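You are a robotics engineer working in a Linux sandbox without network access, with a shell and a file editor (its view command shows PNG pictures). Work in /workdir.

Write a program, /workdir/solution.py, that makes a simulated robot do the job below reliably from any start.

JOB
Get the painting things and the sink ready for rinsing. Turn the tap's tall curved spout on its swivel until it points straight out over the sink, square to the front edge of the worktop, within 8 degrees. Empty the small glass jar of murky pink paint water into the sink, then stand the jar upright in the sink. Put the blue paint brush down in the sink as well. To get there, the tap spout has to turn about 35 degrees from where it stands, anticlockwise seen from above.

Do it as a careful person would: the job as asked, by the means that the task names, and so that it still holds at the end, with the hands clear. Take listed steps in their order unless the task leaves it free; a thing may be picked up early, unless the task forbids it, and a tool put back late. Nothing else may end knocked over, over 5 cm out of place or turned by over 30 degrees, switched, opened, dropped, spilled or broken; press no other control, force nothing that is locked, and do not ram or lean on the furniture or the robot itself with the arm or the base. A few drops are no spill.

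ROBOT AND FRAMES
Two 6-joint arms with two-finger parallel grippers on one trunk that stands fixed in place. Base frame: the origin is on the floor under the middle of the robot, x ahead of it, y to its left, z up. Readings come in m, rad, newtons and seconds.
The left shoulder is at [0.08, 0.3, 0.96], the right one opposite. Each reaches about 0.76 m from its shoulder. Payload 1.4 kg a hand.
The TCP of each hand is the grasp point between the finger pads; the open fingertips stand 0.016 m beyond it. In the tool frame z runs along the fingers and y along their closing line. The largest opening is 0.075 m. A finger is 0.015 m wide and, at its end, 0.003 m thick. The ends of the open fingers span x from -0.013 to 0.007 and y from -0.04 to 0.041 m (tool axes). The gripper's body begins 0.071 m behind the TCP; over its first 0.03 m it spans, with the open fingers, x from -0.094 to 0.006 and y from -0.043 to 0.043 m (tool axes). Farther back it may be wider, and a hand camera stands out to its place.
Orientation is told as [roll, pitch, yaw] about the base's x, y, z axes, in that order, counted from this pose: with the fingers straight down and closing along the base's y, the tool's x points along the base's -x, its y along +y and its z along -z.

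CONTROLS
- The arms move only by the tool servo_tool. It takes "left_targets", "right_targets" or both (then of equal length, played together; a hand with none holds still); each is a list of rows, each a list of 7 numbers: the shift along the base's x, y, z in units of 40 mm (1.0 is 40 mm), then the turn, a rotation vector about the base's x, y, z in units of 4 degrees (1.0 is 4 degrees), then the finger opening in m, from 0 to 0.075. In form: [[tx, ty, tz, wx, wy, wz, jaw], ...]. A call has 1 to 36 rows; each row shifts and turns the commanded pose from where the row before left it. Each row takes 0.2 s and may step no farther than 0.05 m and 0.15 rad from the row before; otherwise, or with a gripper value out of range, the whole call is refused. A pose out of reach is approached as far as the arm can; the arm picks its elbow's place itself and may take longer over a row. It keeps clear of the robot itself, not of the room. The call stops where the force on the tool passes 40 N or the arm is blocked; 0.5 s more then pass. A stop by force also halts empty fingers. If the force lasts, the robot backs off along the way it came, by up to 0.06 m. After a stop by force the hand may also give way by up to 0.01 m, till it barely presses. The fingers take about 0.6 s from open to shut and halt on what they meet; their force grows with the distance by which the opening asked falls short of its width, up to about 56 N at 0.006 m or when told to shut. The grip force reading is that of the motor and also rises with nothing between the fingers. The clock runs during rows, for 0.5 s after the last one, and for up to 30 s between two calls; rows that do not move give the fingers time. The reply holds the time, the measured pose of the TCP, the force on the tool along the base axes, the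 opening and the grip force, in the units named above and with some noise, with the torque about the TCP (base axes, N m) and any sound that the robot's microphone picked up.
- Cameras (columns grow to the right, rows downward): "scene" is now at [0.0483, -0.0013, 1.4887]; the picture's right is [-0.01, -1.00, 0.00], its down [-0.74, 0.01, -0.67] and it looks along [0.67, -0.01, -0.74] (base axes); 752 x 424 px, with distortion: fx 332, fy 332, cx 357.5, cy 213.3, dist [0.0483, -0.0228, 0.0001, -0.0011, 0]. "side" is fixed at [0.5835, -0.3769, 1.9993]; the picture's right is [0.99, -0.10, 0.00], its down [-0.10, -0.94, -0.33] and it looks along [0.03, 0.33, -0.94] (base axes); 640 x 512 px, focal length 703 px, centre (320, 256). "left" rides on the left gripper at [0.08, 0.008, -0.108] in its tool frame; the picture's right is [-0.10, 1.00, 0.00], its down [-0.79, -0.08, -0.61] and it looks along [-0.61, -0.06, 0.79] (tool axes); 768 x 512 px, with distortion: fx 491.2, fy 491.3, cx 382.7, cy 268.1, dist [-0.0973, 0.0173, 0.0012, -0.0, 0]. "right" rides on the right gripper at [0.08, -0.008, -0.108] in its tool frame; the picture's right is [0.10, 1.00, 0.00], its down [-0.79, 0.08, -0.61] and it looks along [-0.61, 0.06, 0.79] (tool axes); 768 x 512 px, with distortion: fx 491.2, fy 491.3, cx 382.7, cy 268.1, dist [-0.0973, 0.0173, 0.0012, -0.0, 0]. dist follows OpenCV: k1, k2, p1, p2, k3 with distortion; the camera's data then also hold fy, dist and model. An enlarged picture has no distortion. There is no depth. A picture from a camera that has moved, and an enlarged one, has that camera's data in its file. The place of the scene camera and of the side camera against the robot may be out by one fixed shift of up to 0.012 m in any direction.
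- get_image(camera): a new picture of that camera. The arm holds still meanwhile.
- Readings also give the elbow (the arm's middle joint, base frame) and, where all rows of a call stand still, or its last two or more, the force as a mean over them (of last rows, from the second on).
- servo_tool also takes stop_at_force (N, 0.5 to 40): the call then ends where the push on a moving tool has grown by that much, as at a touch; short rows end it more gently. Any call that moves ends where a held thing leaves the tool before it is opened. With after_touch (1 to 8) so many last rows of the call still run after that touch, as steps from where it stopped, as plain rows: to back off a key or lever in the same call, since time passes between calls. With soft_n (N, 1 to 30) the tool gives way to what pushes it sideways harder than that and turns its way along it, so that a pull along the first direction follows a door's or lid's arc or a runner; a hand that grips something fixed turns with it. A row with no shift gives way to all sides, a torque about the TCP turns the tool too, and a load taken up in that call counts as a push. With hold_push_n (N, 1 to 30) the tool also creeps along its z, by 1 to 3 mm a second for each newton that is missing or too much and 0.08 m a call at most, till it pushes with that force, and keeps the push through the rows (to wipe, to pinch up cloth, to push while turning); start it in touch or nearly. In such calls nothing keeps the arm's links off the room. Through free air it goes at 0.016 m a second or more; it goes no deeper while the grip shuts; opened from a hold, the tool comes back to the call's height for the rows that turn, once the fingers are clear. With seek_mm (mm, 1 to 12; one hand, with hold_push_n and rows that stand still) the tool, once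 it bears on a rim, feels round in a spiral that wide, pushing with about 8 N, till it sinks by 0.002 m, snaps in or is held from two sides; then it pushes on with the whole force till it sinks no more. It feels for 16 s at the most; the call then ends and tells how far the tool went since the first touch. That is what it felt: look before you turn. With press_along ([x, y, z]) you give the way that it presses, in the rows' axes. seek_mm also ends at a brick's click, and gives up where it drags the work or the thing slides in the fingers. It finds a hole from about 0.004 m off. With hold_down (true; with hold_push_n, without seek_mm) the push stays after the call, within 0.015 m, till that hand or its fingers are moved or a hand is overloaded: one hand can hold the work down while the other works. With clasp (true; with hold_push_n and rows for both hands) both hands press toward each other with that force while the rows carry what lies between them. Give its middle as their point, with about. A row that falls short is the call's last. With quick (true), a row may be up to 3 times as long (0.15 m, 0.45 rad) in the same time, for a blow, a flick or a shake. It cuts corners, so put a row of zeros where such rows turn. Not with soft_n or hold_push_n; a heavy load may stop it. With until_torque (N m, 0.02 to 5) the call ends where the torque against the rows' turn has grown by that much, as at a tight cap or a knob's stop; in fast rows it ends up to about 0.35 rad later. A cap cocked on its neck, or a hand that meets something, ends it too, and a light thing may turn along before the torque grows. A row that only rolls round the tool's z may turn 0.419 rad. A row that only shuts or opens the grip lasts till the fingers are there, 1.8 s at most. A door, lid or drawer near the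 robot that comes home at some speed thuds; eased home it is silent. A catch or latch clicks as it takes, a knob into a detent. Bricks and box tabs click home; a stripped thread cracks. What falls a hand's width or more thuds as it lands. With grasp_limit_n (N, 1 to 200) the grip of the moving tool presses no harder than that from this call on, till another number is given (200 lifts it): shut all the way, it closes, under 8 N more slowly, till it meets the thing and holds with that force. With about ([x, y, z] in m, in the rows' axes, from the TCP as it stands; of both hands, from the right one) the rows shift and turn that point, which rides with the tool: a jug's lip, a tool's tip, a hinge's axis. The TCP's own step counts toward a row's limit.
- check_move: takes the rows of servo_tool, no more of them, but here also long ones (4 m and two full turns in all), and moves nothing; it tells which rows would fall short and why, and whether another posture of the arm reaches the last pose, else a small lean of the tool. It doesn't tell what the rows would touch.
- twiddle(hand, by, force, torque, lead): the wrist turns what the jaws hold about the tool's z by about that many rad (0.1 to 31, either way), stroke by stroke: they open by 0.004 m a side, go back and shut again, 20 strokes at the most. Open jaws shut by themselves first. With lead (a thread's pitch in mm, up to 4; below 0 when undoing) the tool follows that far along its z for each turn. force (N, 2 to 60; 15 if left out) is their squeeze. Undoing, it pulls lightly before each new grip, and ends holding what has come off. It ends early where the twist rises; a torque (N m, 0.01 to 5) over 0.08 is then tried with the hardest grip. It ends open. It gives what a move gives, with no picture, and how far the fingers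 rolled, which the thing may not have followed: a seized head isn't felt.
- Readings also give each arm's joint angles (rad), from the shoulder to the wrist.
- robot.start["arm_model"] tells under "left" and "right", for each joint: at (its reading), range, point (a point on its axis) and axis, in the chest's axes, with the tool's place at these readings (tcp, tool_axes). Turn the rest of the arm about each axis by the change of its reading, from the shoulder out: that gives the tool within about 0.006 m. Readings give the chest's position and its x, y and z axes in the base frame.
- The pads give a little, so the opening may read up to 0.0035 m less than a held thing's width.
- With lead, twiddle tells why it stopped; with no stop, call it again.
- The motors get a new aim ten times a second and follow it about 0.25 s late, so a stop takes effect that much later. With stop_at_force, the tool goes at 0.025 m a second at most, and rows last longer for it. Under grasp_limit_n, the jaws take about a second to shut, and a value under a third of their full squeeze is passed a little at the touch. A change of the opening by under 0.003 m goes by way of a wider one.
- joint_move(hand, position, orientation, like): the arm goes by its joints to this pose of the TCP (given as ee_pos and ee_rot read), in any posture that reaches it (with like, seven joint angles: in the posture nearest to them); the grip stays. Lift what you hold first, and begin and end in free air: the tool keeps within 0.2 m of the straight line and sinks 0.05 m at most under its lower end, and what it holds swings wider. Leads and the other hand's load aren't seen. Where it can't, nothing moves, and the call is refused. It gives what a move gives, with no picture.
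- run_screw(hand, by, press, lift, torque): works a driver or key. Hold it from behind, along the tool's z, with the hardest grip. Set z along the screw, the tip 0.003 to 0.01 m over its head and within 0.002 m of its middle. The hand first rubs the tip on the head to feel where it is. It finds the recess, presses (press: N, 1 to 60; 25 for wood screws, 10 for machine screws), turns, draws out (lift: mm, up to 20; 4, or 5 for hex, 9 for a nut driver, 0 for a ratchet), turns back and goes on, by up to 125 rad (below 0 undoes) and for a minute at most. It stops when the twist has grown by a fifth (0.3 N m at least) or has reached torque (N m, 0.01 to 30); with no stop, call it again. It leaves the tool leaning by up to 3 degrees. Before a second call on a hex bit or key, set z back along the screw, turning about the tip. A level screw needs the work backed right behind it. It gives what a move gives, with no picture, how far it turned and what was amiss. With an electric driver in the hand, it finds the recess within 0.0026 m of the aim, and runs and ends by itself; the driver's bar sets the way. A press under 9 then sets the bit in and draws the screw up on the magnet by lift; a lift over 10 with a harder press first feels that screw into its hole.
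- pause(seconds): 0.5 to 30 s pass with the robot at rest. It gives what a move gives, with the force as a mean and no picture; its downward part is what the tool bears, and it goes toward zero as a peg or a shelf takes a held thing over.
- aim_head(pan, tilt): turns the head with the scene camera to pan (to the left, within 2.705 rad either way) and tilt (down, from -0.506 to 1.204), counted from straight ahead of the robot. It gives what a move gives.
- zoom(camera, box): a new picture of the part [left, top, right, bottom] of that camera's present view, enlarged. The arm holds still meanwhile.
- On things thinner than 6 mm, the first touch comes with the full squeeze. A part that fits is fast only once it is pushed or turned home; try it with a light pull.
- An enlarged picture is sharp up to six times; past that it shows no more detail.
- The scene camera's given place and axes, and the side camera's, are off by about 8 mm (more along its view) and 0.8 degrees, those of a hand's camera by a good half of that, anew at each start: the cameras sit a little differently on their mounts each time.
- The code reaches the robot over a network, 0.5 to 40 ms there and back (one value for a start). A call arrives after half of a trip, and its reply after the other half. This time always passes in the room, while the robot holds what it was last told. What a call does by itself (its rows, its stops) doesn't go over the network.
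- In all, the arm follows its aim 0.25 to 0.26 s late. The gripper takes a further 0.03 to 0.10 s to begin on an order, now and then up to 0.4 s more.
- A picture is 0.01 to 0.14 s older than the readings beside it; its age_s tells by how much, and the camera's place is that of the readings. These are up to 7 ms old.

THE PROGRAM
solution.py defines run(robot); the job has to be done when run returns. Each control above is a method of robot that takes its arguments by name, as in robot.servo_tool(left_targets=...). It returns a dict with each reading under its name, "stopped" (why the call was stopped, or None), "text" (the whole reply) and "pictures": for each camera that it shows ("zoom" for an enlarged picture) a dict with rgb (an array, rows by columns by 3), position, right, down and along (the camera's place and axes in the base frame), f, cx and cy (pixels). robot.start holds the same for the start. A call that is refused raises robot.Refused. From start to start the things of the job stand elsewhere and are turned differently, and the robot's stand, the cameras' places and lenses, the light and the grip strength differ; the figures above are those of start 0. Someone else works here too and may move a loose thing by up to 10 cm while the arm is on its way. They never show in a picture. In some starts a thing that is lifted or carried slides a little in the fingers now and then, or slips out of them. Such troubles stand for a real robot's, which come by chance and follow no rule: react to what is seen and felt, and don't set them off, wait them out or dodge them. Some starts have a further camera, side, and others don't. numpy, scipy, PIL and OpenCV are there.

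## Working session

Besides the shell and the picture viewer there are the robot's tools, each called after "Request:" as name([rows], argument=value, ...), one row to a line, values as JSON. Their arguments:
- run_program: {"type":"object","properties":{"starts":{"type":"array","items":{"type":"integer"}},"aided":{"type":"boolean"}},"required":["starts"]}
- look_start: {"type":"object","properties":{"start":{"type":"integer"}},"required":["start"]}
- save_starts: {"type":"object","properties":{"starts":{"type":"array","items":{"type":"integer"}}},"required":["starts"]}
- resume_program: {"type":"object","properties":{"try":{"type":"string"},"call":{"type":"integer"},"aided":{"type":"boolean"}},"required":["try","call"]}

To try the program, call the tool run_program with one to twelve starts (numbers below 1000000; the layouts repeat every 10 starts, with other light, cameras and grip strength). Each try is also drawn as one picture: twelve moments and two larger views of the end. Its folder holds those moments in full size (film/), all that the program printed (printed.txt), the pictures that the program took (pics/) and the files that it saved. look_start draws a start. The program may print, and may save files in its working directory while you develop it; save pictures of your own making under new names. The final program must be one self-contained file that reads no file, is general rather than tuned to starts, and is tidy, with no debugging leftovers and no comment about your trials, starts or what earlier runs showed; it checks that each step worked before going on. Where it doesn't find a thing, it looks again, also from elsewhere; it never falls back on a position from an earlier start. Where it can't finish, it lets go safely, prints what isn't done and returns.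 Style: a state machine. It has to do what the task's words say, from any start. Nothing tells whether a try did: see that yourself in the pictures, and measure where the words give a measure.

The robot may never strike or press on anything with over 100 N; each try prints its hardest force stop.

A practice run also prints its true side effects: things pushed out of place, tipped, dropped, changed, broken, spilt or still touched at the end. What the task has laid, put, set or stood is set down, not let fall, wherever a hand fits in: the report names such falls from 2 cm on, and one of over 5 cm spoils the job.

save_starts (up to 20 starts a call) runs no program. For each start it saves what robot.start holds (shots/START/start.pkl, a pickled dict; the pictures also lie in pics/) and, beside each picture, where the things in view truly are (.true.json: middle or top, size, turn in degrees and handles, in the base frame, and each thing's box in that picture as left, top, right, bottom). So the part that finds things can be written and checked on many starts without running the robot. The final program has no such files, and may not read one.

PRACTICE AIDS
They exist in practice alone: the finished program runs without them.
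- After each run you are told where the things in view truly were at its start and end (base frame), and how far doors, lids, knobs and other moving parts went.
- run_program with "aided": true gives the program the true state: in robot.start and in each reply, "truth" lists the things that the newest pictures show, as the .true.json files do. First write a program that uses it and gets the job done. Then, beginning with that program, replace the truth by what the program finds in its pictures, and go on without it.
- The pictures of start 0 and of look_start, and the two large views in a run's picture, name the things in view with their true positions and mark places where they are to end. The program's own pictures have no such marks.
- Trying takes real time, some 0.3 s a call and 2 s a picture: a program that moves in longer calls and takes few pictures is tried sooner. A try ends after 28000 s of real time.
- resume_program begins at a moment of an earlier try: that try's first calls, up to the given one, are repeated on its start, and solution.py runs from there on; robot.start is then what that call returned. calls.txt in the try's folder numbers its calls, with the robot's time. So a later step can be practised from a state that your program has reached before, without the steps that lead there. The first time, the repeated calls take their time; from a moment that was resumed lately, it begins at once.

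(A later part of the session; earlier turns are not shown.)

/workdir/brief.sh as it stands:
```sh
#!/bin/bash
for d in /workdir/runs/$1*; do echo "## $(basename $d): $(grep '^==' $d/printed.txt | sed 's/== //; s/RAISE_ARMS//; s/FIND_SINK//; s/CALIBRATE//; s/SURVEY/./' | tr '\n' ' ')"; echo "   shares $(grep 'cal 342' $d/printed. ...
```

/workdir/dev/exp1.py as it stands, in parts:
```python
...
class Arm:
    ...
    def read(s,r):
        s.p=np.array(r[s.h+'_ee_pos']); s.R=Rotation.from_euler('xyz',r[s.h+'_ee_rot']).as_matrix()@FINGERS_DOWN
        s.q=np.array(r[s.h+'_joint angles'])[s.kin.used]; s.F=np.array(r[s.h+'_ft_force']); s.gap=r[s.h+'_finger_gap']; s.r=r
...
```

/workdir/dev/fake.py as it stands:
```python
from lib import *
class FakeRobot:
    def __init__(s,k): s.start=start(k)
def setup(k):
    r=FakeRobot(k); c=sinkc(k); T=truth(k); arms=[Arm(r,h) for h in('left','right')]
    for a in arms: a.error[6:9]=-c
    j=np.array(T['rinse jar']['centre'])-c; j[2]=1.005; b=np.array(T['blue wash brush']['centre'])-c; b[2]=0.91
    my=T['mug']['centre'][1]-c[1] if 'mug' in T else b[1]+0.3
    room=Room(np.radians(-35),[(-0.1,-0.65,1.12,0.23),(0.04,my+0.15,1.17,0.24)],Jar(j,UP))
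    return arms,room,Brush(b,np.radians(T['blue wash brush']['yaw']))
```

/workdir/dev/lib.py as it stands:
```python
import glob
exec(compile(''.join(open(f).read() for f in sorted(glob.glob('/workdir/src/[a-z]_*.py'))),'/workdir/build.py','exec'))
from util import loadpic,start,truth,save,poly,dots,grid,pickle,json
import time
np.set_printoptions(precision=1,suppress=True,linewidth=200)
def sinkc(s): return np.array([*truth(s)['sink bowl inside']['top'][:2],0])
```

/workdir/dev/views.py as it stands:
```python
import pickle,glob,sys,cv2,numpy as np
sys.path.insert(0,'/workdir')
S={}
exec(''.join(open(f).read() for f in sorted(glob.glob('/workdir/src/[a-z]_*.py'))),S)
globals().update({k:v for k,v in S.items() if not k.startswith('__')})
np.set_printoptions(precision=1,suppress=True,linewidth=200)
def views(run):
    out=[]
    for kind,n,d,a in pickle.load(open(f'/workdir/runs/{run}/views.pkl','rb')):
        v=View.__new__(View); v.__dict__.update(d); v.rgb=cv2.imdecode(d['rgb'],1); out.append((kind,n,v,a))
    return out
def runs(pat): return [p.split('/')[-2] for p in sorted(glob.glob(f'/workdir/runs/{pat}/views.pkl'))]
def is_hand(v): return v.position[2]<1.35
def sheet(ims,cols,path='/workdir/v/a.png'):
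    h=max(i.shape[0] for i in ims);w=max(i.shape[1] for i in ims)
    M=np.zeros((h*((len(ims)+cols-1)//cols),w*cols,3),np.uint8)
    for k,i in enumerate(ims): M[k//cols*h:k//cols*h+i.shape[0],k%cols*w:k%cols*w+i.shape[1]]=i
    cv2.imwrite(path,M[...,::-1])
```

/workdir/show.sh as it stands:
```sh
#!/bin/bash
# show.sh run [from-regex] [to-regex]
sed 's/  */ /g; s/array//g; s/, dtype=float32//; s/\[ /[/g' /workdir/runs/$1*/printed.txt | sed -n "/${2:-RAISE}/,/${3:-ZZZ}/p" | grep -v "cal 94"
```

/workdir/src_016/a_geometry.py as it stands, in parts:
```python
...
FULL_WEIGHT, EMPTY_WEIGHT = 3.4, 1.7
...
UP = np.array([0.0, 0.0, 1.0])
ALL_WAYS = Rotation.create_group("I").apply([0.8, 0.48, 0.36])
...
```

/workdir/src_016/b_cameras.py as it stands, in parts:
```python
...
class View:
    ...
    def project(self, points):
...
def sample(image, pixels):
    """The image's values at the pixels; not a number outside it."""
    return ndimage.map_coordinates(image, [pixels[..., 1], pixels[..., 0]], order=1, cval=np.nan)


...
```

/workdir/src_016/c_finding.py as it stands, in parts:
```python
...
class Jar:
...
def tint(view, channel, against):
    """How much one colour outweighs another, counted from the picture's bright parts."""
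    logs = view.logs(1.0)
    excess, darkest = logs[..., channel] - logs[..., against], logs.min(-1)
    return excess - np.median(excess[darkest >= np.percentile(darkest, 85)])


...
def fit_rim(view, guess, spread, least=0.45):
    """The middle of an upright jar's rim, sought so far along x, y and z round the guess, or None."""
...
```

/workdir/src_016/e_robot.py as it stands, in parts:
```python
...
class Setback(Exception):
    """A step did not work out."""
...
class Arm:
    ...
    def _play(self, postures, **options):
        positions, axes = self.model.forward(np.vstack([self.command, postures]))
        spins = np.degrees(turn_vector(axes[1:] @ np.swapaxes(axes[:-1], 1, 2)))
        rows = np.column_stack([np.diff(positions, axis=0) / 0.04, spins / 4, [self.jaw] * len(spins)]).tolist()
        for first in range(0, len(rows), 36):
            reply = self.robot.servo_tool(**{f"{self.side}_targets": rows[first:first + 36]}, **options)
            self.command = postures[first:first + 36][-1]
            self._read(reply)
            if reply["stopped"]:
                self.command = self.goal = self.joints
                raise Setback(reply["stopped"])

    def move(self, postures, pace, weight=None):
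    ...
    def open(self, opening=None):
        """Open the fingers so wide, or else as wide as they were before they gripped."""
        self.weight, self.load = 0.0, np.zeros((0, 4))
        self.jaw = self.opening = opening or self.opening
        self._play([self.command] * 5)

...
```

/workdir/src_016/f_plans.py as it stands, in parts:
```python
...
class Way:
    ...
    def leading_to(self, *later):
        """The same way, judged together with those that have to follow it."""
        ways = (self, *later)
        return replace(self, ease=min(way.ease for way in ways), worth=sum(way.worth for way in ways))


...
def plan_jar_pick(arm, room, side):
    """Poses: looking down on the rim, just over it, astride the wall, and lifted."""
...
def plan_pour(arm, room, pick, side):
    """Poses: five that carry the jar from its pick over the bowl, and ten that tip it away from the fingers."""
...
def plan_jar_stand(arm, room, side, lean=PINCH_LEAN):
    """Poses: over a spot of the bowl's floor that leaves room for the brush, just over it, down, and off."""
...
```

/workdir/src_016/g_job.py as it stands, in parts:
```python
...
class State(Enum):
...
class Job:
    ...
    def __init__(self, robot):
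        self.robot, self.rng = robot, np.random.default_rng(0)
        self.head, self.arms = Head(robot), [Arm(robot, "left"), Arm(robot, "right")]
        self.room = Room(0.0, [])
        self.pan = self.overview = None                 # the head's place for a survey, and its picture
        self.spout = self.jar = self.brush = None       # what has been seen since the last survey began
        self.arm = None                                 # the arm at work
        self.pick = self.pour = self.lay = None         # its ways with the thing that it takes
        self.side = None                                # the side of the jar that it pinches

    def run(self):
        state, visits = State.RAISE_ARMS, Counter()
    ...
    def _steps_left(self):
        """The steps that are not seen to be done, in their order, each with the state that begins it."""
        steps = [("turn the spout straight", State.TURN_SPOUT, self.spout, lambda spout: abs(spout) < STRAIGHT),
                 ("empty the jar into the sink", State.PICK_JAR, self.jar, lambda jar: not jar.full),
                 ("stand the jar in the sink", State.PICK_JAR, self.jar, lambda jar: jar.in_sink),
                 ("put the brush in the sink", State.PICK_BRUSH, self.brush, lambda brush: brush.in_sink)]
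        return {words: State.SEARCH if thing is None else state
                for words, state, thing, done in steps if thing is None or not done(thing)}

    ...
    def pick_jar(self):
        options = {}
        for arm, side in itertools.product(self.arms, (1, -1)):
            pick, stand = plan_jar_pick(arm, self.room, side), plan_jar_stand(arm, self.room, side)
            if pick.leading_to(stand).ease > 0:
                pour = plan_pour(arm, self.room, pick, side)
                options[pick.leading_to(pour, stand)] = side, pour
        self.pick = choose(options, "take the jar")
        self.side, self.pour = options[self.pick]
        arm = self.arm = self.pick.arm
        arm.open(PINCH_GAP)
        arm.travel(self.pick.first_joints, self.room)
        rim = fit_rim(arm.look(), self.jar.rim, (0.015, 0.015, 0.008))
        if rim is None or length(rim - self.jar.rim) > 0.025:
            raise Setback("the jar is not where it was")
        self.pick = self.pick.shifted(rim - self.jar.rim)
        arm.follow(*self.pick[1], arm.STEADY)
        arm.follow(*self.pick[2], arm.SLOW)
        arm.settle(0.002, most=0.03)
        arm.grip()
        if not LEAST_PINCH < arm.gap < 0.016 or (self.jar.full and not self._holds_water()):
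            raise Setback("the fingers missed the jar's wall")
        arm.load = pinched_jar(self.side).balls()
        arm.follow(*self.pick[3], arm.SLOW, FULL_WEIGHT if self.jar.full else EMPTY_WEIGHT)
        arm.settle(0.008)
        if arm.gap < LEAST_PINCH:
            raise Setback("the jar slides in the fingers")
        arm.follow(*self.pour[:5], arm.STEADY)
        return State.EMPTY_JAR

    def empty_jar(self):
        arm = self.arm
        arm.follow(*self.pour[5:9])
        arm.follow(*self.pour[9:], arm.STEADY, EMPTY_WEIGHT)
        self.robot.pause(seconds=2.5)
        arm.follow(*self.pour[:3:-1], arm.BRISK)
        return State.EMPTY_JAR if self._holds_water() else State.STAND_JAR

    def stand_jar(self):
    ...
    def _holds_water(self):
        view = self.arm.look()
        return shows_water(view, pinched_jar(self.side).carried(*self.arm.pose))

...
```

```bash
cd /workdir/dev && cat > t45.py <<'E'
from views import *
for r in runs('01[456]*'):
    out=[]
    for kind,n,v,a in views(r):
        if kind=='fit_rim' and is_hand(v) and a[1][2]>0:
            rim=fit_rim(v,a[0],a[1])
            if rim is None: out.append((n,None)); continue
            inside=rim-0.065*UP+0.015*ALL_WAYS
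            t=sample(tint(v,0,1),v.project(inside))
            out.append((n,'hover',round(float(np.mean(t>0.12)),2),round(float(np.nanmedian(t)),2)))
        if kind=='shows_water':
            j=Jar(**a[0]); inside=j.rim-0.065*j.axis+0.015*ALL_WAYS
            t=sample(tint(v,0,1),v.project(inside))
            out.append((n,round(float(np.mean(t>0.12)),2),round(float(np.nanmedian(t)),2)))
    print(r,out)
E
OMP_NUM_THREADS=1 python t45.py
```

```text
014_start32 [(76, 'hover', 0.35, 0.3)]
014_start34 [(58, 'hover', 0.8, 0.22)]
014_start35 [(77, 'hover', 0.5, 0.24)]
014_start38 [(75, 'hover', 0.23, 0.26)]
015_start41 [(57, 'hover', 0.27, 0.24), (67, 1.0, 0.25), (81, 0.0, 0.03)]
015_start42 [(60, 'hover', 0.65, 0.25), (70, 1.0, 0.26), (83, 0.0, 0.02)]
015_start43 [(57, 'hover', 0.28, 0.23), (67, 1.0, 0.25), (80, 0.0, 0.02)]
015_start44 [(60, 'hover', 0.55, 0.25), (70, 1.0, 0.25), (84, 0.0, 0.01)]
015_start45 [(84, 'hover', 0.52, 0.24), (92, 1.0, 0.26), (105, 0.0, 0.03)]
015_start46 [(59, 'hover', 0.38, 0.23), (69, 1.0, 0.26), (83, 0.02, 0.05)]
015_start47 [(66, 'hover', 0.83, 0.26), (76, 1.0, 0.28), (89, 0.0, 0.05)]
015_start48 [(76, 'hover', 0.28, 0.26), (86, 1.0, 0.23), (99, 'hover', 0.25, 0.25), (105, 1.0, 0.21), (118, 0.0, 0.02)]
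015_start49 []
015_start50 [(61, 'hover', 0.4, 0.25), (71, 1.0, 0.26), (84, 0.03, 0.04)]
015_start51 [(56, 'hover', 0.68, 0.25), (66, 1.0, 0.29), (80, 0.0, 0.07)]
015_start54 [(60, 'hover', 0.9, 0.27), (67, 1.0, 0.3), (80, 0.0, 0.01)]
016_start0 [(74, 'hover', 0.88, 0.24), (82, 1.0, 0.26)]
016_start2 [(60, 'hover', 0.28, 0.27), (68, 1.0, 0.26)]
016_start3 [(57, 'hover', 0.32, 0.25), (65, 1.0, 0.25)]
016_start4 [(64, 'hover', 0.55, 0.22), (72, 1.0, 0.24)]
016_start49 [(59, 'hover', 0.25, 0.26), (67, 1.0, 0.26)]
016_start8 [(75, 'hover', 0.62, 0.23), (83, 1.0, 0.27)]
```

```bash
cd /workdir/dev && cat > t46.py <<'E'
from fake import *
from multiprocessing import Pool
import sys
def best(arms,room):
    o=[]
    for arm,s in itertools.product(arms,(1,-1)):
        pick=plan_jar_pick(arm,room,s)
        if pick.ease<=0: continue
        st=ST[arm.side,s]
        if st.ease>0: o.append((pick.ease,pick.leading_to(plan_pour(arm,room,pick,s),st).ease))
        else: o.append((pick.ease,-1))
        if o[-1][1]>0.9: break
    if not o or max(x[0] for x in o)<0.4: return '.'
    e=max(x[1] for x in o); return '#' if e>0.9 else '+' if e>0.4 else 'p'
def one(k):
    global ST
    arms,room,brush=setup(k); room.spout=0.0; ST={(a.side,s):plan_jar_stand(a,room,s) for a in arms for s in(1,-1)}; j=room.jar.rim; L=[]
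    for x2 in (-0.19,-0.23,-0.27,-0.3):
        L.append(''.join(best(arms,replace(room,jar=Jar(np.array([x2,j[1]+y,1.005]),UP))) if (x2<-0.21 or abs(j[1]+y)>0.255) else ' ' for y in np.linspace(0.1,-0.1,5)))
    return L+[' '.join(f'{w.ease:.1f}' for w in ST.values())]
R=Pool(2).map(one,range(10))
for i in range(5): print(' | '.join(r[i] for r in R))
E
time OMP_NUM_THREADS=1 python t46.py
```

```text
      |       |     # | #     |       |       |       |       |       |      
##### | ##### | ##### | ##### | ##### | ##### | ##### | ##### | ##### | #####
##### | ##### | ##### | ##### | ##### | ##### | ##### | ##### | ##### | #####
##### | ##### | ##### | ##### | ##### | ##### | ##### | ##### | ##### | #####
-1.5 -1.5 3.7 3.0 | -1.5 -1.5 3.4 2.7 | 0.0 -0.0 2.6 2.0 | -1.5 -1.5 3.7 3.7 | 2.1 1.1 1.1 2.1 | 0.0 -0.0 2.6 2.0 | -0.7 -0.4 3.4 2.7 | 2.1 1.1 1.1 2.1 | 0.1 -1.1 2.6 2.0 | -1.2 -0.6 3.4 2.7
real	2m28.819s
user	4m10.861s
sys	0m5.512s
```

```bash
cd /workdir && python - <<'E'
import re
p='src/g_job.py'; s=open(p).read()
s=s.replace('''        self.side = None                                # the side of the jar that it pinches
''','''        self.side = None                                # the side of the jar that it pinches
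        self.poured = False                             # whether the jar was seen empty in the hand after a pour
''')
s=s.replace('''self.jar, lambda jar: not jar.full),''','''self.jar, lambda jar: self.poured and not jar.full),''')
s=s.replace('''FULL_WEIGHT if self.jar.full else EMPTY_WEIGHT)''','''EMPTY_WEIGHT if self.poured else FULL_WEIGHT)''')
s=s.replace('''        return State.EMPTY_JAR if self._holds_water() else State.STAND_JAR
''','''        self.poured = not self._holds_water()
        return State.STAND_JAR if self.poured else State.EMPTY_JAR
''')
open(p,'w').write(s)
p='src/e_robot.py'; s=open(p).read()
s=s.replace('''            if reply["stopped"]:
                self.command = self.goal = self.joints
                raise Setback(reply["stopped"])
''','''            if reply["stopped"] or (len(self.load) and not self.holds):
                self.command = self.goal = self.joints
                raise Setback(reply["stopped"] or "the hand has lost what it held")
''')
open(p,'w').write(s)
E
bash build.sh hooks; awk 'length>120{print FILENAME": "FNR": "length}' src/*.py
```

```text
1449 solution.py
src/g_job.py: 123: 123
```

Request:
run_program(starts=[60,61,62,63,64,65,66,67,68,69,70,71])

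```text
start 60: the program ran to its end; ended at 282 s after 102 calls; force stops 0; side effects: none; picture: runs/017_start60/film.png
truly, at the start (base frame, m): tap spout middle [0.848, -0.155, 1.182], turned to -35.0 degrees (shut 0.0, open 60.0); rinse jar middle [0.409, -0.11, 0.958], turned 170.0 degrees; sink bowl middle [0.679, -0.2, 0.752], turned -90.0 degrees; sink bowl inside top [0.677, -0.2, 0.74], turned -90.0 degrees; blue wash brush middle [0.404, 0.121, 0.914], turned -69.0 degrees; mug middle [0.6, 0.391, 0.957], turned -60.0 degrees; cupboard door middle [0.411, 0.528, 0.515], turned to 0.0 degrees (shut 0.0, open 94.0)
truly, at the end (base frame, m): tap spout middle [0.834, -0.199, 1.182], turned to -0.6 degrees (shut 0.0, open 60.0); rinse jar middle [0.612, -0.337, 0.788], turned 68.0 degrees; sink bowl middle [0.679, -0.2, 0.752], turned -90.0 degrees; sink bowl inside top [0.677, -0.2, 0.74], turned -90.0 degrees; blue wash brush middle [0.693, -0.12, 0.744], turned -120.0 degrees
truly, parts that move: tap spout turns from 0 (shut) to 60 (open) degrees: -35 at the start, -35 to -0.6 on the way, -0.6 at the end; cupboard door turns from 0 (shut) to 94 (open) degrees: 0 at the start, 0 to 0 on the way, 0 at the end; tap lever turns from 0 (shut) to 40 (open) degrees: 0 at the start, 0 to 0 on the way, 0 at the end; right sink cupboard door turns from 0 (shut) to 94 (open) degrees: 0 at the start, 0 to 0 on the way, 0 at the end; left sink cupboard door turns from 0 (shut) to 94 (open) degrees: 0 at the start, 0 to 0 on the way, 0 at the end

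start 61: the program ran to its end; ended at 279 s after 106 calls; force stops 0; side effects: none; picture: runs/017_start61/film.png
truly, at the start (base frame, m): tap spout middle [0.798, -0.255, 1.182], turned to -35.0 degrees (shut 0.0, open 60.0); rinse jar middle [0.352, -0.273, 0.958], turned -169.0 degrees; sink bowl middle [0.629, -0.3, 0.752], turned -90.0 degrees; sink bowl inside top [0.627, -0.3, 0.74], turned -90.0 degrees; blue wash brush middle [0.451, -0.015, 0.914], turned -3.0 degrees; mug middle [0.55, 0.288, 0.957], turned -60.0 degrees; tap lever middle [0.862, -0.36, 0.982], turned to 0.0 degrees (shut 0.0, open 40.0); plug middle [0.856, -0.11, 0.926], turned -90.0 degrees; water jug middle [0.65, 0.438, 1.015], turned -90.0 degrees
truly, at the end (base frame, m): tap spout middle [0.784, -0.298, 1.182], turned to -1.5 degrees (shut 0.0, open 60.0); rinse jar middle [0.618, -0.418, 0.788], turned 149.0 degrees; sink bowl middle [0.629, -0.3, 0.752], turned -90.0 degrees; sink bowl inside top [0.627, -0.3, 0.74], turned -90.0 degrees; blue wash brush middle [0.642, -0.214, 0.744], turned 59.0 degrees; mug middle [0.55, 0.288, 0.957], turned -60.0 degrees
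truly, parts that move: tap spout turns from 0 (shut) to 60 (open) degrees: -35 at the start, -35.1 to -1.5 on the way, -1.5 at the end; tap lever turns from 0 (shut) to 40 (open) degrees: 0 at the start, 0 to 0 on the way, 0 at the end; left sink cupboard door turns from 0 (shut) to 94 (open) degrees: 0 at the start, 0 to 0 on the way, 0 at the end

start 62: the program ran to its end; ended at 318 s after 119 calls; force stops 0; side effects: none; picture: runs/017_start62/film.png
truly, at the start (base frame, m): tap spout middle [0.848, -0.055, 1.182], turned to -35.0 degrees (shut 0.0, open 60.0); rinse jar middle [0.41, -0.279, 0.958], turned -82.0 degrees; sink bowl middle [0.679, -0.1, 0.752], turned -90.0 degrees; sink bowl inside top [0.677, -0.1, 0.74], turned -90.0 degrees; blue wash brush middle [0.413, -0.124, 0.914], turned -79.0 degrees; mug middle [0.6, 0.261, 0.957], turned -60.0 degrees; water jug middle [0.7, 0.411, 1.015], turned -90.0 degrees
truly, at the end (base frame, m): tap spout middle [0.834, -0.094, 1.182], turned to -4.7 degrees (shut 0.0, open 60.0); rinse jar middle [0.632, -0.235, 0.788], turned -131.0 degrees; sink bowl middle [0.679, -0.1, 0.752], turned -90.0 degrees; sink bowl inside top [0.677, -0.1, 0.74], turned -90.0 degrees; blue wash brush middle [0.64, -0.041, 0.744], turned -90.0 degrees
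truly, parts that move: tap spout turns from 0 (shut) to 60 (open) degrees: -35 at the start, -35 to -4.7 on the way, -4.7 at the end; tap lever turns from 0 (shut) to 40 (open) degrees: 0 at the start, 0 to 0 on the way, 0 at the end; left sink cupboard door turns from 0 (shut) to 94 (open) degrees: 0 at the start, 0 to 0 on the way, 0 at the end

start 63: the program ran to its end; ended at 257 s after 111 calls; force stops 0; side effects: none; picture: runs/017_start63/film.png
truly, at the start (base frame, m): tap spout middle [0.848, -0.255, 1.182], turned to -35.0 degrees (shut 0.0, open 60.0); rinse jar middle [0.41, -0.103, 0.958], turned 41.0 degrees; sink bowl middle [0.679, -0.3, 0.752], turned -90.0 degrees; sink bowl inside top [0.677, -0.3, 0.74], turned -90.0 degrees; blue wash brush middle [0.551, 0.075, 0.914], turned 57.0 degrees; mug middle [0.6, 0.404, 0.957], turned -60.0 degrees; cupboard door middle [0.411, 0.428, 0.515], turned to 0.0 degrees (shut 0.0, open 94.0)
truly, at the end (base frame, m): tap spout middle [0.834, -0.299, 1.182], turned to -0.9 degrees (shut 0.0, open 60.0); rinse jar middle [0.591, -0.442, 0.788], turned -25.0 degrees; sink bowl middle [0.679, -0.3, 0.752], turned -90.0 degrees; sink bowl inside top [0.677, -0.3, 0.74], turned -90.0 degrees; blue wash brush middle [0.638, 0.061, 0.914], turned 57.0 degrees
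truly, parts that move: tap spout turns from 0 (shut) to 60 (open) degrees: -35 at the start, -35 to -0.9 on the way, -0.9 at the end; cupboard door turns from 0 (shut) to 94 (open) degrees: 0 at the start, 0 to 0 on the way, 0 at the end; tap lever turns from 0 (shut) to 40 (open) degrees: 0 at the start, 0 to 0 on the way, 0 at the end; right sink cupboard door turns from 0 (shut) to 94 (open) degrees: 0 at the start, 0 to 0 on the way, 0 at the end

start 64: the program ran to its end; ended at 306 s after 113 calls; force stops 0; side effects: none; picture: runs/017_start64/film.png
truly, at the start (base frame, m): tap spout middle [0.848, 0.045, 1.182], turned to -35.0 degrees (shut 0.0, open 60.0); rinse jar middle [0.401, 0.133, 0.958], turned 176.0 degrees; sink bowl middle [0.679, 0.0, 0.752], turned -90.0 degrees; sink bowl inside top [0.677, 0.0, 0.74], turned -90.0 degrees; blue wash brush middle [0.526, 0.372, 0.914], turned 18.0 degrees
truly, at the end (base frame, m): tap spout middle [0.834, 0.002, 1.182], turned to -1.6 degrees (shut 0.0, open 60.0); rinse jar middle [0.589, 0.021, 0.788], turned 161.0 degrees; sink bowl middle [0.679, 0.0, 0.752], turned -90.0 degrees; sink bowl inside top [0.677, 0.0, 0.74], turned -90.0 degrees; blue wash brush middle [0.711, 0.111, 0.744], turned -30.0 degrees
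truly, parts that move: tap spout turns from 0 (shut) to 60 (open) degrees: -35 at the start, -35 to -1.5 on the way, -1.6 at the end; tap lever turns from 0 (shut) to 40 (open) degrees: 0 at the start, 0 to 0 on the way, 0 at the end; left sink cupboard door turns from 0 (shut) to 94 (open) degrees: 0 at the start, 0 to 0 on the way, 0 at the end

start 65: the program ran to its end; ended at 381 s after 147 calls; force stops 0; side effects: none; picture: runs/017_start65/film.png
truly, at the start (base frame, m): tap spout middle [0.848, -0.055, 1.182], turned to -35.0 degrees (shut 0.0, open 60.0); rinse jar middle [0.406, -0.089, 0.958], turned 104.0 degrees; sink bowl middle [0.679, -0.1, 0.752], turned -90.0 degrees; sink bowl inside top [0.677, -0.1, 0.74], turned -90.0 degrees; blue wash brush middle [0.436, 0.225, 0.914], turned 179.0 degrees; mug middle [0.6, 0.519, 0.957], turned -60.0 degrees
truly, at the end (base frame, m): tap spout middle [0.834, -0.093, 1.182], turned to -4.9 degrees (shut 0.0, open 60.0); rinse jar middle [0.594, -0.242, 0.788], turned 15.0 degrees; sink bowl middle [0.679, -0.1, 0.752], turned -90.0 degrees; sink bowl inside top [0.677, -0.1, 0.74], turned -90.0 degrees; blue wash brush middle [0.644, -0.012, 0.744], turned 89.0 degrees; mug middle [0.6, 0.519, 0.957], turned -60.0 degrees
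truly, parts that move: tap spout turns from 0 (shut) to 60 (open) degrees: -35 at the start, -35 to -4.9 on the way, -4.9 at the end; tap lever turns from 0 (shut) to 40 (open) degrees: 0 at the start, 0 to 0 on the way, 0 at the end; right sink cupboard door turns from 0 (shut) to 94 (open) degrees: 0 at the start, 0 to 0 on the way, 0 at the end; left sink cupboard door turns from 0 (shut) to 94 (open) degrees: 0 at the start, 0 to 0 on the way, 0 at the end

start 66: the program ran to its end; ended at 304 s after 114 calls; force stops 0; side effects: none; picture: runs/017_start66/film.png
truly, at the start (base frame, m): tap spout middle [0.798, -0.205, 1.182], turned to -35.0 degrees (shut 0.0, open 60.0); rinse jar middle [0.35, -0.218, 0.958], turned 95.0 degrees; sink bowl middle [0.629, -0.25, 0.752], turned -90.0 degrees; sink bowl inside top [0.627, -0.25, 0.74], turned -90.0 degrees; blue wash brush middle [0.371, 0.052, 0.914], turned 108.0 degrees; mug middle [0.55, 0.369, 0.957], turned -60.0 degrees; tap lever middle [0.862, -0.31, 0.982], turned to 0.0 degrees (shut 0.0, open 40.0); water jug middle [0.65, 0.519, 1.015], turned -90.0 degrees; plug middle [0.856, -0.06, 0.926], turned -90.0 degrees
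truly, at the end (base frame, m): tap spout middle [0.784, -0.251, 1.182], turned to 0.5 degrees (shut 0.0, open 60.0); rinse jar middle [0.635, -0.371, 0.788], turned 67.0 degrees; sink bowl middle [0.629, -0.25, 0.752], turned -90.0 degrees; sink bowl inside top [0.627, -0.25, 0.74], turned -90.0 degrees; blue wash brush middle [0.668, -0.164, 0.744], turned 30.0 degrees; mug middle [0.55, 0.369, 0.957], turned -60.0 degrees
truly, parts that move: tap spout turns from 0 (shut) to 60 (open) degrees: -35 at the start, -35 to 0.5 on the way, 0.5 at the end; tap lever turns from 0 (shut) to 40 (open) degrees: 0 at the start, 0 to 0 on the way, 0 at the end

start 67: the program ran to its end; ended at 294 s after 109 calls; force stops 0; side effects: none; picture: runs/017_start67/film.png
truly, at the start (base frame, m): tap spout middle [0.848, 0.045, 1.182], turned to -35.0 degrees (shut 0.0, open 60.0); rinse jar middle [0.404, -0.12, 0.958], turned 33.0 degrees; sink bowl middle [0.679, 0.0, 0.752], turned -90.0 degrees; sink bowl inside top [0.677, 0.0, 0.74], turned -90.0 degrees; blue wash brush middle [0.401, 0.04, 0.914], turned -74.0 degrees; mug middle [0.6, 0.41, 0.957], turned -60.0 degrees
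truly, at the end (base frame, m): tap spout middle [0.834, 0.002, 1.182], turned to -1.3 degrees (shut 0.0, open 60.0); rinse jar middle [0.593, -0.023, 0.788], turned 53.0 degrees; sink bowl middle [0.679, 0.0, 0.752], turned -90.0 degrees; sink bowl inside top [0.677, 0.0, 0.74], turned -90.0 degrees; blue wash brush middle [0.693, 0.112, 0.744], turned 29.0 degrees; mug middle [0.6, 0.41, 0.957], turned -60.0 degrees
truly, parts that move: tap spout turns from 0 (shut) to 60 (open) degrees: -35 at the start, -35 to -1.3 on the way, -1.3 at the end; tap lever turns from 0 (shut) to 40 (open) degrees: 0 at the start, 0 to 0 on the way, 0 at the end; left sink cupboard door turns from 0 (shut) to 94 (open) degrees: 0 at the start, 0 to 0 on the way, 0 at the end

start 68: the program ran to its end; ended at 367 s after 144 calls; force stops 0; side effects: none; picture: runs/017_start68/film.png
truly, at the start (base frame, m): tap spout middle [0.848, -0.055, 1.182], turned to -35.0 degrees (shut 0.0, open 60.0); rinse jar middle [0.409, -0.195, 0.958], turned 16.0 degrees; sink bowl middle [0.679, -0.1, 0.752], turned -90.0 degrees; sink bowl inside top [0.677, -0.1, 0.74], turned -90.0 degrees; blue wash brush middle [0.43, 0.015, 0.914], turned -90.0 degrees; mug middle [0.6, 0.395, 0.957], turned -60.0 degrees
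truly, at the end (base frame, m): tap spout middle [0.834, -0.098, 1.182], turned to -1.5 degrees (shut 0.0, open 60.0); rinse jar middle [0.593, -0.24, 0.788], turned -48.0 degrees; sink bowl middle [0.679, -0.1, 0.752], turned -90.0 degrees; sink bowl inside top [0.677, -0.1, 0.74], turned -90.0 degrees; blue wash brush middle [0.594, -0.019, 0.744], turned -91.0 degrees; mug middle [0.6, 0.395, 0.957], turned -60.0 degrees
truly, parts that move: tap spout turns from 0 (shut) to 60 (open) degrees: -35 at the start, -35 to -1.5 on the way, -1.5 at the end; tap lever turns from 0 (shut) to 40 (open) degrees: 0 at the start, 0 to 0 on the way, 0 at the end; right sink cupboard door turns from 0 (shut) to 94 (open) degrees: 0 at the start, 0 to 0 on the way, 0 at the end; left sink cupboard door turns from 0 (shut) to 94 (open) degrees: 0 at the start, 0 to 0 on the way, 0 at the end

start 69: the program ran to its end; ended at 299 s after 115 calls; force stops 0; side effects: none; picture: runs/017_start69/film.png
truly, at the start (base frame, m): tap spout middle [0.798, -0.205, 1.182], turned to -35.0 degrees (shut 0.0, open 60.0); rinse jar middle [0.355, -0.263, 0.958], turned -91.0 degrees; sink bowl middle [0.629, -0.25, 0.752], turned -90.0 degrees; sink bowl inside top [0.627, -0.25, 0.74], turned -90.0 degrees; blue wash brush middle [0.38, -0.117, 0.914], turned -90.0 degrees; mug middle [0.55, 0.262, 0.957], turned -60.0 degrees; tap lever middle [0.862, -0.31, 0.982], turned to 0.0 degrees (shut 0.0, open 40.0); water jug middle [0.65, 0.413, 1.015], turned -90.0 degrees; plug middle [0.856, -0.06, 0.926], turned -90.0 degrees
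truly, at the end (base frame, m): tap spout middle [0.784, -0.251, 1.182], turned to 0.5 degrees (shut 0.0, open 60.0); rinse jar middle [0.63, -0.393, 0.788], turned -102.0 degrees; sink bowl middle [0.629, -0.25, 0.752], turned -90.0 degrees; sink bowl inside top [0.627, -0.25, 0.74], turned -90.0 degrees; blue wash brush middle [0.613, -0.168, 0.744], turned -107.0 degrees; mug middle [0.55, 0.262, 0.957], turned -60.0 degrees
truly, parts that move: tap spout turns from 0 (shut) to 60 (open) degrees: -35 at the start, -35 to 0.5 on the way, 0.5 at the end; tap lever turns from 0 (shut) to 40 (open) degrees: 0 at the start, 0 to 0 on the way, 0 at the end; left sink cupboard door turns from 0 (shut) to 94 (open) degrees: 0 at the start, 0 to 0 on the way, 0 at the end

start 70: the program ran to its end; ended at 288 s after 103 calls; force stops 0; side effects: none; picture: runs/017_start70/film.png
truly, at the start (base frame, m): tap spout middle [0.848, -0.155, 1.182], turned to -35.0 degrees (shut 0.0, open 60.0); rinse jar middle [0.409, -0.11, 0.958], turned 170.0 degrees; sink bowl middle [0.679, -0.2, 0.752], turned -90.0 degrees; sink bowl inside top [0.677, -0.2, 0.74], turned -90.0 degrees; blue wash brush middle [0.404, 0.121, 0.914], turned -69.0 degrees; mug middle [0.6, 0.391, 0.957], turned -60.0 degrees; cupboard door middle [0.411, 0.528, 0.515], turned to 0.0 degrees (shut 0.0, open 94.0)
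truly, at the end (base frame, m): tap spout middle [0.834, -0.197, 1.182], turned to -2.1 degrees (shut 0.0, open 60.0); rinse jar middle [0.593, -0.339, 0.788], turned 60.0 degrees; sink bowl middle [0.679, -0.2, 0.752], turned -90.0 degrees; sink bowl inside top [0.677, -0.2, 0.74], turned -90.0 degrees; blue wash brush middle [0.693, -0.115, 0.744], turned -120.0 degrees
truly, parts that move: tap spout turns from 0 (shut) to 60 (open) degrees: -35 at the start, -35 to -2.1 on the way, -2.1 at the end; cupboard door turns from 0 (shut) to 94 (open) degrees: 0 at the start, 0 to 0 on the way, 0 at the end; tap lever turns from 0 (shut) to 40 (open) degrees: 0 at the start, 0 to 0 on the way, 0 at the end; right sink cupboard door turns from 0 (shut) to 94 (open) degrees: 0 at the start, 0 to 0 on the way, 0 at the end; left sink cupboard door turns from 0 (shut) to 94 (open) degrees: 0 at the start, 0 to 0 on the way, 0 at the end

start 71: the program ran to its end; ended at 344 s after 136 calls; force stops 0; side effects: none; picture: runs/017_start71/film.png
truly, at the start (base frame, m): tap spout middle [0.798, -0.255, 1.182], turned to -35.0 degrees (shut 0.0, open 60.0); rinse jar middle [0.352, -0.273, 0.958], turned -169.0 degrees; sink bowl middle [0.629, -0.3, 0.752], turned -90.0 degrees; sink bowl inside top [0.627, -0.3, 0.74], turned -90.0 degrees; blue wash brush middle [0.451, -0.015, 0.914], turned -3.0 degrees; mug middle [0.55, 0.288, 0.957], turned -60.0 degrees; tap lever middle [0.862, -0.36, 0.982], turned to 0.0 degrees (shut 0.0, open 40.0); plug middle [0.856, -0.11, 0.926], turned -90.0 degrees; water jug middle [0.65, 0.438, 1.015], turned -90.0 degrees
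truly, at the end (base frame, m): tap spout middle [0.784, -0.299, 1.182], turned to -0.5 degrees (shut 0.0, open 60.0); rinse jar middle [0.652, -0.416, 0.788], turned 161.0 degrees; sink bowl middle [0.629, -0.3, 0.752], turned -90.0 degrees; sink bowl inside top [0.627, -0.3, 0.74], turned -90.0 degrees; blue wash brush middle [0.607, -0.219, 0.744], turned 71.0 degrees; mug middle [0.55, 0.288, 0.957], turned -60.0 degrees
truly, parts that move: tap spout turns from 0 (shut) to 60 (open) degrees: -35 at the start, -35 to -0.5 on the way, -0.5 at the end; tap lever turns from 0 (shut) to 40 (open) degrees: 0 at the start, 0 to 0 on the way, 0 at the end; left sink cupboard door turns from 0 (shut) to 94 (open) degrees: 0 at the start, 0 to 0 on the way, 0 at the end
```

```bash
cd /workdir && bash brief.sh 017; bash show.sh 017_start63 PICK_BRUSH | cut -c1-200
```

```text
## 017_start60:   .  .  . TURN_SPOUT . PICK_JAR EMPTY_JAR STAND_JAR . PICK_BRUSH LAY_BRUSH . 
   shares 0.95 0.95 0.93 0.84 0.84 0.70 0.90 0.95 0.88 0.80 
## 017_start61:   .  .  . TURN_SPOUT . PICK_JAR EMPTY_JAR STAND_JAR . PICK_BRUSH LAY_BRUSH . 
   shares 0.90 0.91 0.85 0.92 0.81 0.92 0.89 0.85 0.93 0.88 
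## 017_start62:   .  .  . TURN_SPOUT . PICK_JAR EMPTY_JAR STAND_JAR . PICK_BRUSH RECOVER . PICK_BRUSH LAY_BRUSH . 
   shares 0.96 0.96 0.91 0.81 0.91 0.92 0.90 0.78 0.99 0.83 
PICK_BRUSH: the brush is not where it was
## 017_start63:   .  .  . TURN_SPOUT . PICK_JAR EMPTY_JAR STAND_JAR . PICK_BRUSH RECOVER . PICK_BRUSH RECOVER . PICK_BRUSH RECOVER . PICK_BRUSH RECOVER . PICK_BRUSH RECOVER . PICK_BRUSH RECOVER . PICK_BRUSH RECOVER . GIVE_UP 
   shares 0.96 0.94 0.90 0.85 0.87 0.83 0.79 0.88 0.77 0.85 
PICK_BRUSH: the brush is not where it was
PICK_BRUSH: no hand can take the brush
PICK_BRUSH: no hand can take the brush
PICK_BRUSH: no hand can take the brush
PICK_BRUSH: no hand can take the brush
PICK_BRUSH: no hand can take the brush
PICK_BRUSH: no hand can take the brush
Not seen to be done: put the brush in the sink
## 017_start64:   .  .  . TURN_SPOUT . PICK_JAR EMPTY_JAR STAND_JAR . PICK_BRUSH LAY_BRUSH . 
   shares 0.96 0.96 0.85 0.85 0.81 0.83 0.92 0.98 0.84 0.95 
## 017_start65:   .  .  . TURN_SPOUT . PICK_JAR EMPTY_JAR STAND_JAR . PICK_BRUSH RECOVER . PICK_BRUSH LAY_BRUSH . PICK_BRUSH LAY_BRUSH . 
   shares 0.95 0.97 0.79 0.77 0.77 0.89 0.81 0.95 0.81 0.85 
PICK_BRUSH: the brush is not where it was
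## 017_start66:   .  .  . TURN_SPOUT . PICK_JAR EMPTY_JAR STAND_JAR . PICK_BRUSH LAY_BRUSH . 
   shares 0.94 0.92 0.85 0.90 0.73 0.91 0.90 0.70 0.94 0.84 
## 017_start67:   .  .  . TURN_SPOUT . PICK_JAR EMPTY_JAR STAND_JAR . PICK_BRUSH LAY_BRUSH . 
   shares 0.96 0.96 0.90 0.83 0.93 0.88 0.84 0.97 0.87 0.82 
## 017_start68:   .  .  . TURN_SPOUT . TURN_SPOUT . PICK_JAR EMPTY_JAR STAND_JAR . PICK_BRUSH LAY_BRUSH . SEARCH 
   shares 0.96 0.97 0.86 0.81 0.92 0.89 0.83 0.71 0.86 0.90 0.99 0.97 
## 017_start69:   .  .  . TURN_SPOUT . PICK_JAR EMPTY_JAR STAND_JAR . PICK_BRUSH LAY_BRUSH . 
   shares 0.90 0.93 0.92 0.88 0.77 0.88 0.95 0.79 0.89 0.72 
#109 t286 r {'right hand out of reach, approached as far as the arm can': "row 1 (row 1: the arm can't take that pose from this posture; short by 0.0 
## 017_start70:   .  .  . TURN_SPOUT . PICK_JAR EMPTY_JAR STAND_JAR . PICK_BRUSH LAY_BRUSH . 
   shares 0.96 0.96 0.91 0.83 0.75 0.86 0.86 0.94 0.87 0.94 
## 017_start71:   .  .  . TURN_SPOUT . PICK_JAR RECOVER . PICK_JAR EMPTY_JAR STAND_JAR . PICK_BRUSH LAY_BRUSH . 
   shares 0.90 0.93 0.90 0.93 0.65 0.84 0.81 0.84 0.90 0.90 0.82 
PICK_JAR: the jar slides in the fingers
== PICK_BRUSH
 choose take the brush right 1.07 -2.15 lean 46 bank -20
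 #83 t228 r at [-504. -149.9 1105.1] miss [0.8 -1.4 2.7] qlag [-2 -5 10 0 -4 -3] --++-- F [1 -1 1] gap 28.0 0.0 
 #84 t236 r at [-137.3 366.5 1010.8] miss [-3.9 -3.3 3.8] qlag [0 31 -41 5 -1 -8] ++--+- F [-6 -4 -2] gap 28.0 0.0 
 #85 t239 r at [-133.2 369.5 940.5] miss [0.2 -0.3 -6.5] qlag [0 -17 15 -12 -2 -5] +-+-+- F [4 4 0] gap 28.0 0.0 
 #86 fitb None
PICK_BRUSH: the brush is not where it was
== RECOVER
 #87 t240 r at [-133.2 369.5 940.6] miss [0.2 -0.3 -6.4] qlag [0 -17 15 -12 -2 -5] +-+-+- F [4 4 1] gap 28.0 0.1 
 #88 t243 r at [-177.8 356.7 1021.2] miss [1.3 0.4 -7.3] qlag [2 -15 5 -2 5 1] +--+++ F [-1 -2 -2] gap 28.0 0.0 
== SURVEY
 #89 t250 r at [-503.1 -148. 1104.9] miss [1.7 0.4 2.5] qlag [-20 0 6 1 -16 -12] --++++ F [2 1 3] gap 28.0 0.1 
 #90 t252 r at [-503.1 -147.1 1104.3] miss [1.8 1.3 1.9] qlag [-22 0 5 0 -15 -11] --++++ F [0 0 0] gap 74.9 0.1 
 #92 spout -1.0
 #93 rim (([-87.6, -142.6, 835. ]), ([0.5, -0.4, 0. ]), ([94.2]))
 #93 brush (([-39.5, 359.5, 910. ]), 57)
== PICK_BRUSH
PICK_BRUSH: no hand can take the brush
== RECOVER
== SURVEY
 #95 spout -1.0
 #96 rim (([-87.6, -142.6, 835. ]), ([0., 0., 0.]), ([94.1]))
 #96 brush (([-39.5, 359.5, 910. ]), 57)
== PICK_BRUSH
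PICK_BRUSH: no hand can take the brush
== RECOVER
== SURVEY
 #98 spout -1.0
 #99 rim (([-87.6, -142.6, 835. ]), ([-0., -0., 0.]), ([94.2]))
 #99 brush (([-39.5, 359.6, 910. ]), 57)
== PICK_BRUSH
PICK_BRUSH: no hand can take the brush
== RECOVER
== SURVEY
 #101 spout -1.0
 #102 rim (([-87.6, -142.6, 835. ]), ([-0., -0., 0.]), ([94.1]))
 #102 brush (([-39.5, 359.6, 910. ]), 57)
== PICK_BRUSH
PICK_BRUSH: no hand can take the brush
== RECOVER
== SURVEY
 #104 spout -1.0
 #105 rim (([-87.6, -142.6, 835. ]), ([0., 0., 0.]), ([94.]))
 #105 brush (([-39.5, 359.5, 910. ]), 57)
== PICK_BRUSH
PICK_BRUSH: no hand can take the brush
== RECOVER
== SURVEY
 #107 spout -1.0
 #108 rim (([-87.6, -142.6, 835. ]), ([0., 0., 0.]), ([94.]))
 #108 brush (([-39.4, 359.5, 910. ]), 57)
== PICK_BRUSH
PICK_BRUSH: no hand can take the brush
== RECOVER
== SURVEY
 #110 spout -1.0
 #111 rim (([-87.8, -142.3, 835. ]), ([-0.2, 0.3, 0. ]), ([94.4]))
 #111 brush (([-40.7, 357.7, 910. ]), 57)
== GIVE_UP
Not seen to be done: put the brush in the sink
 
```

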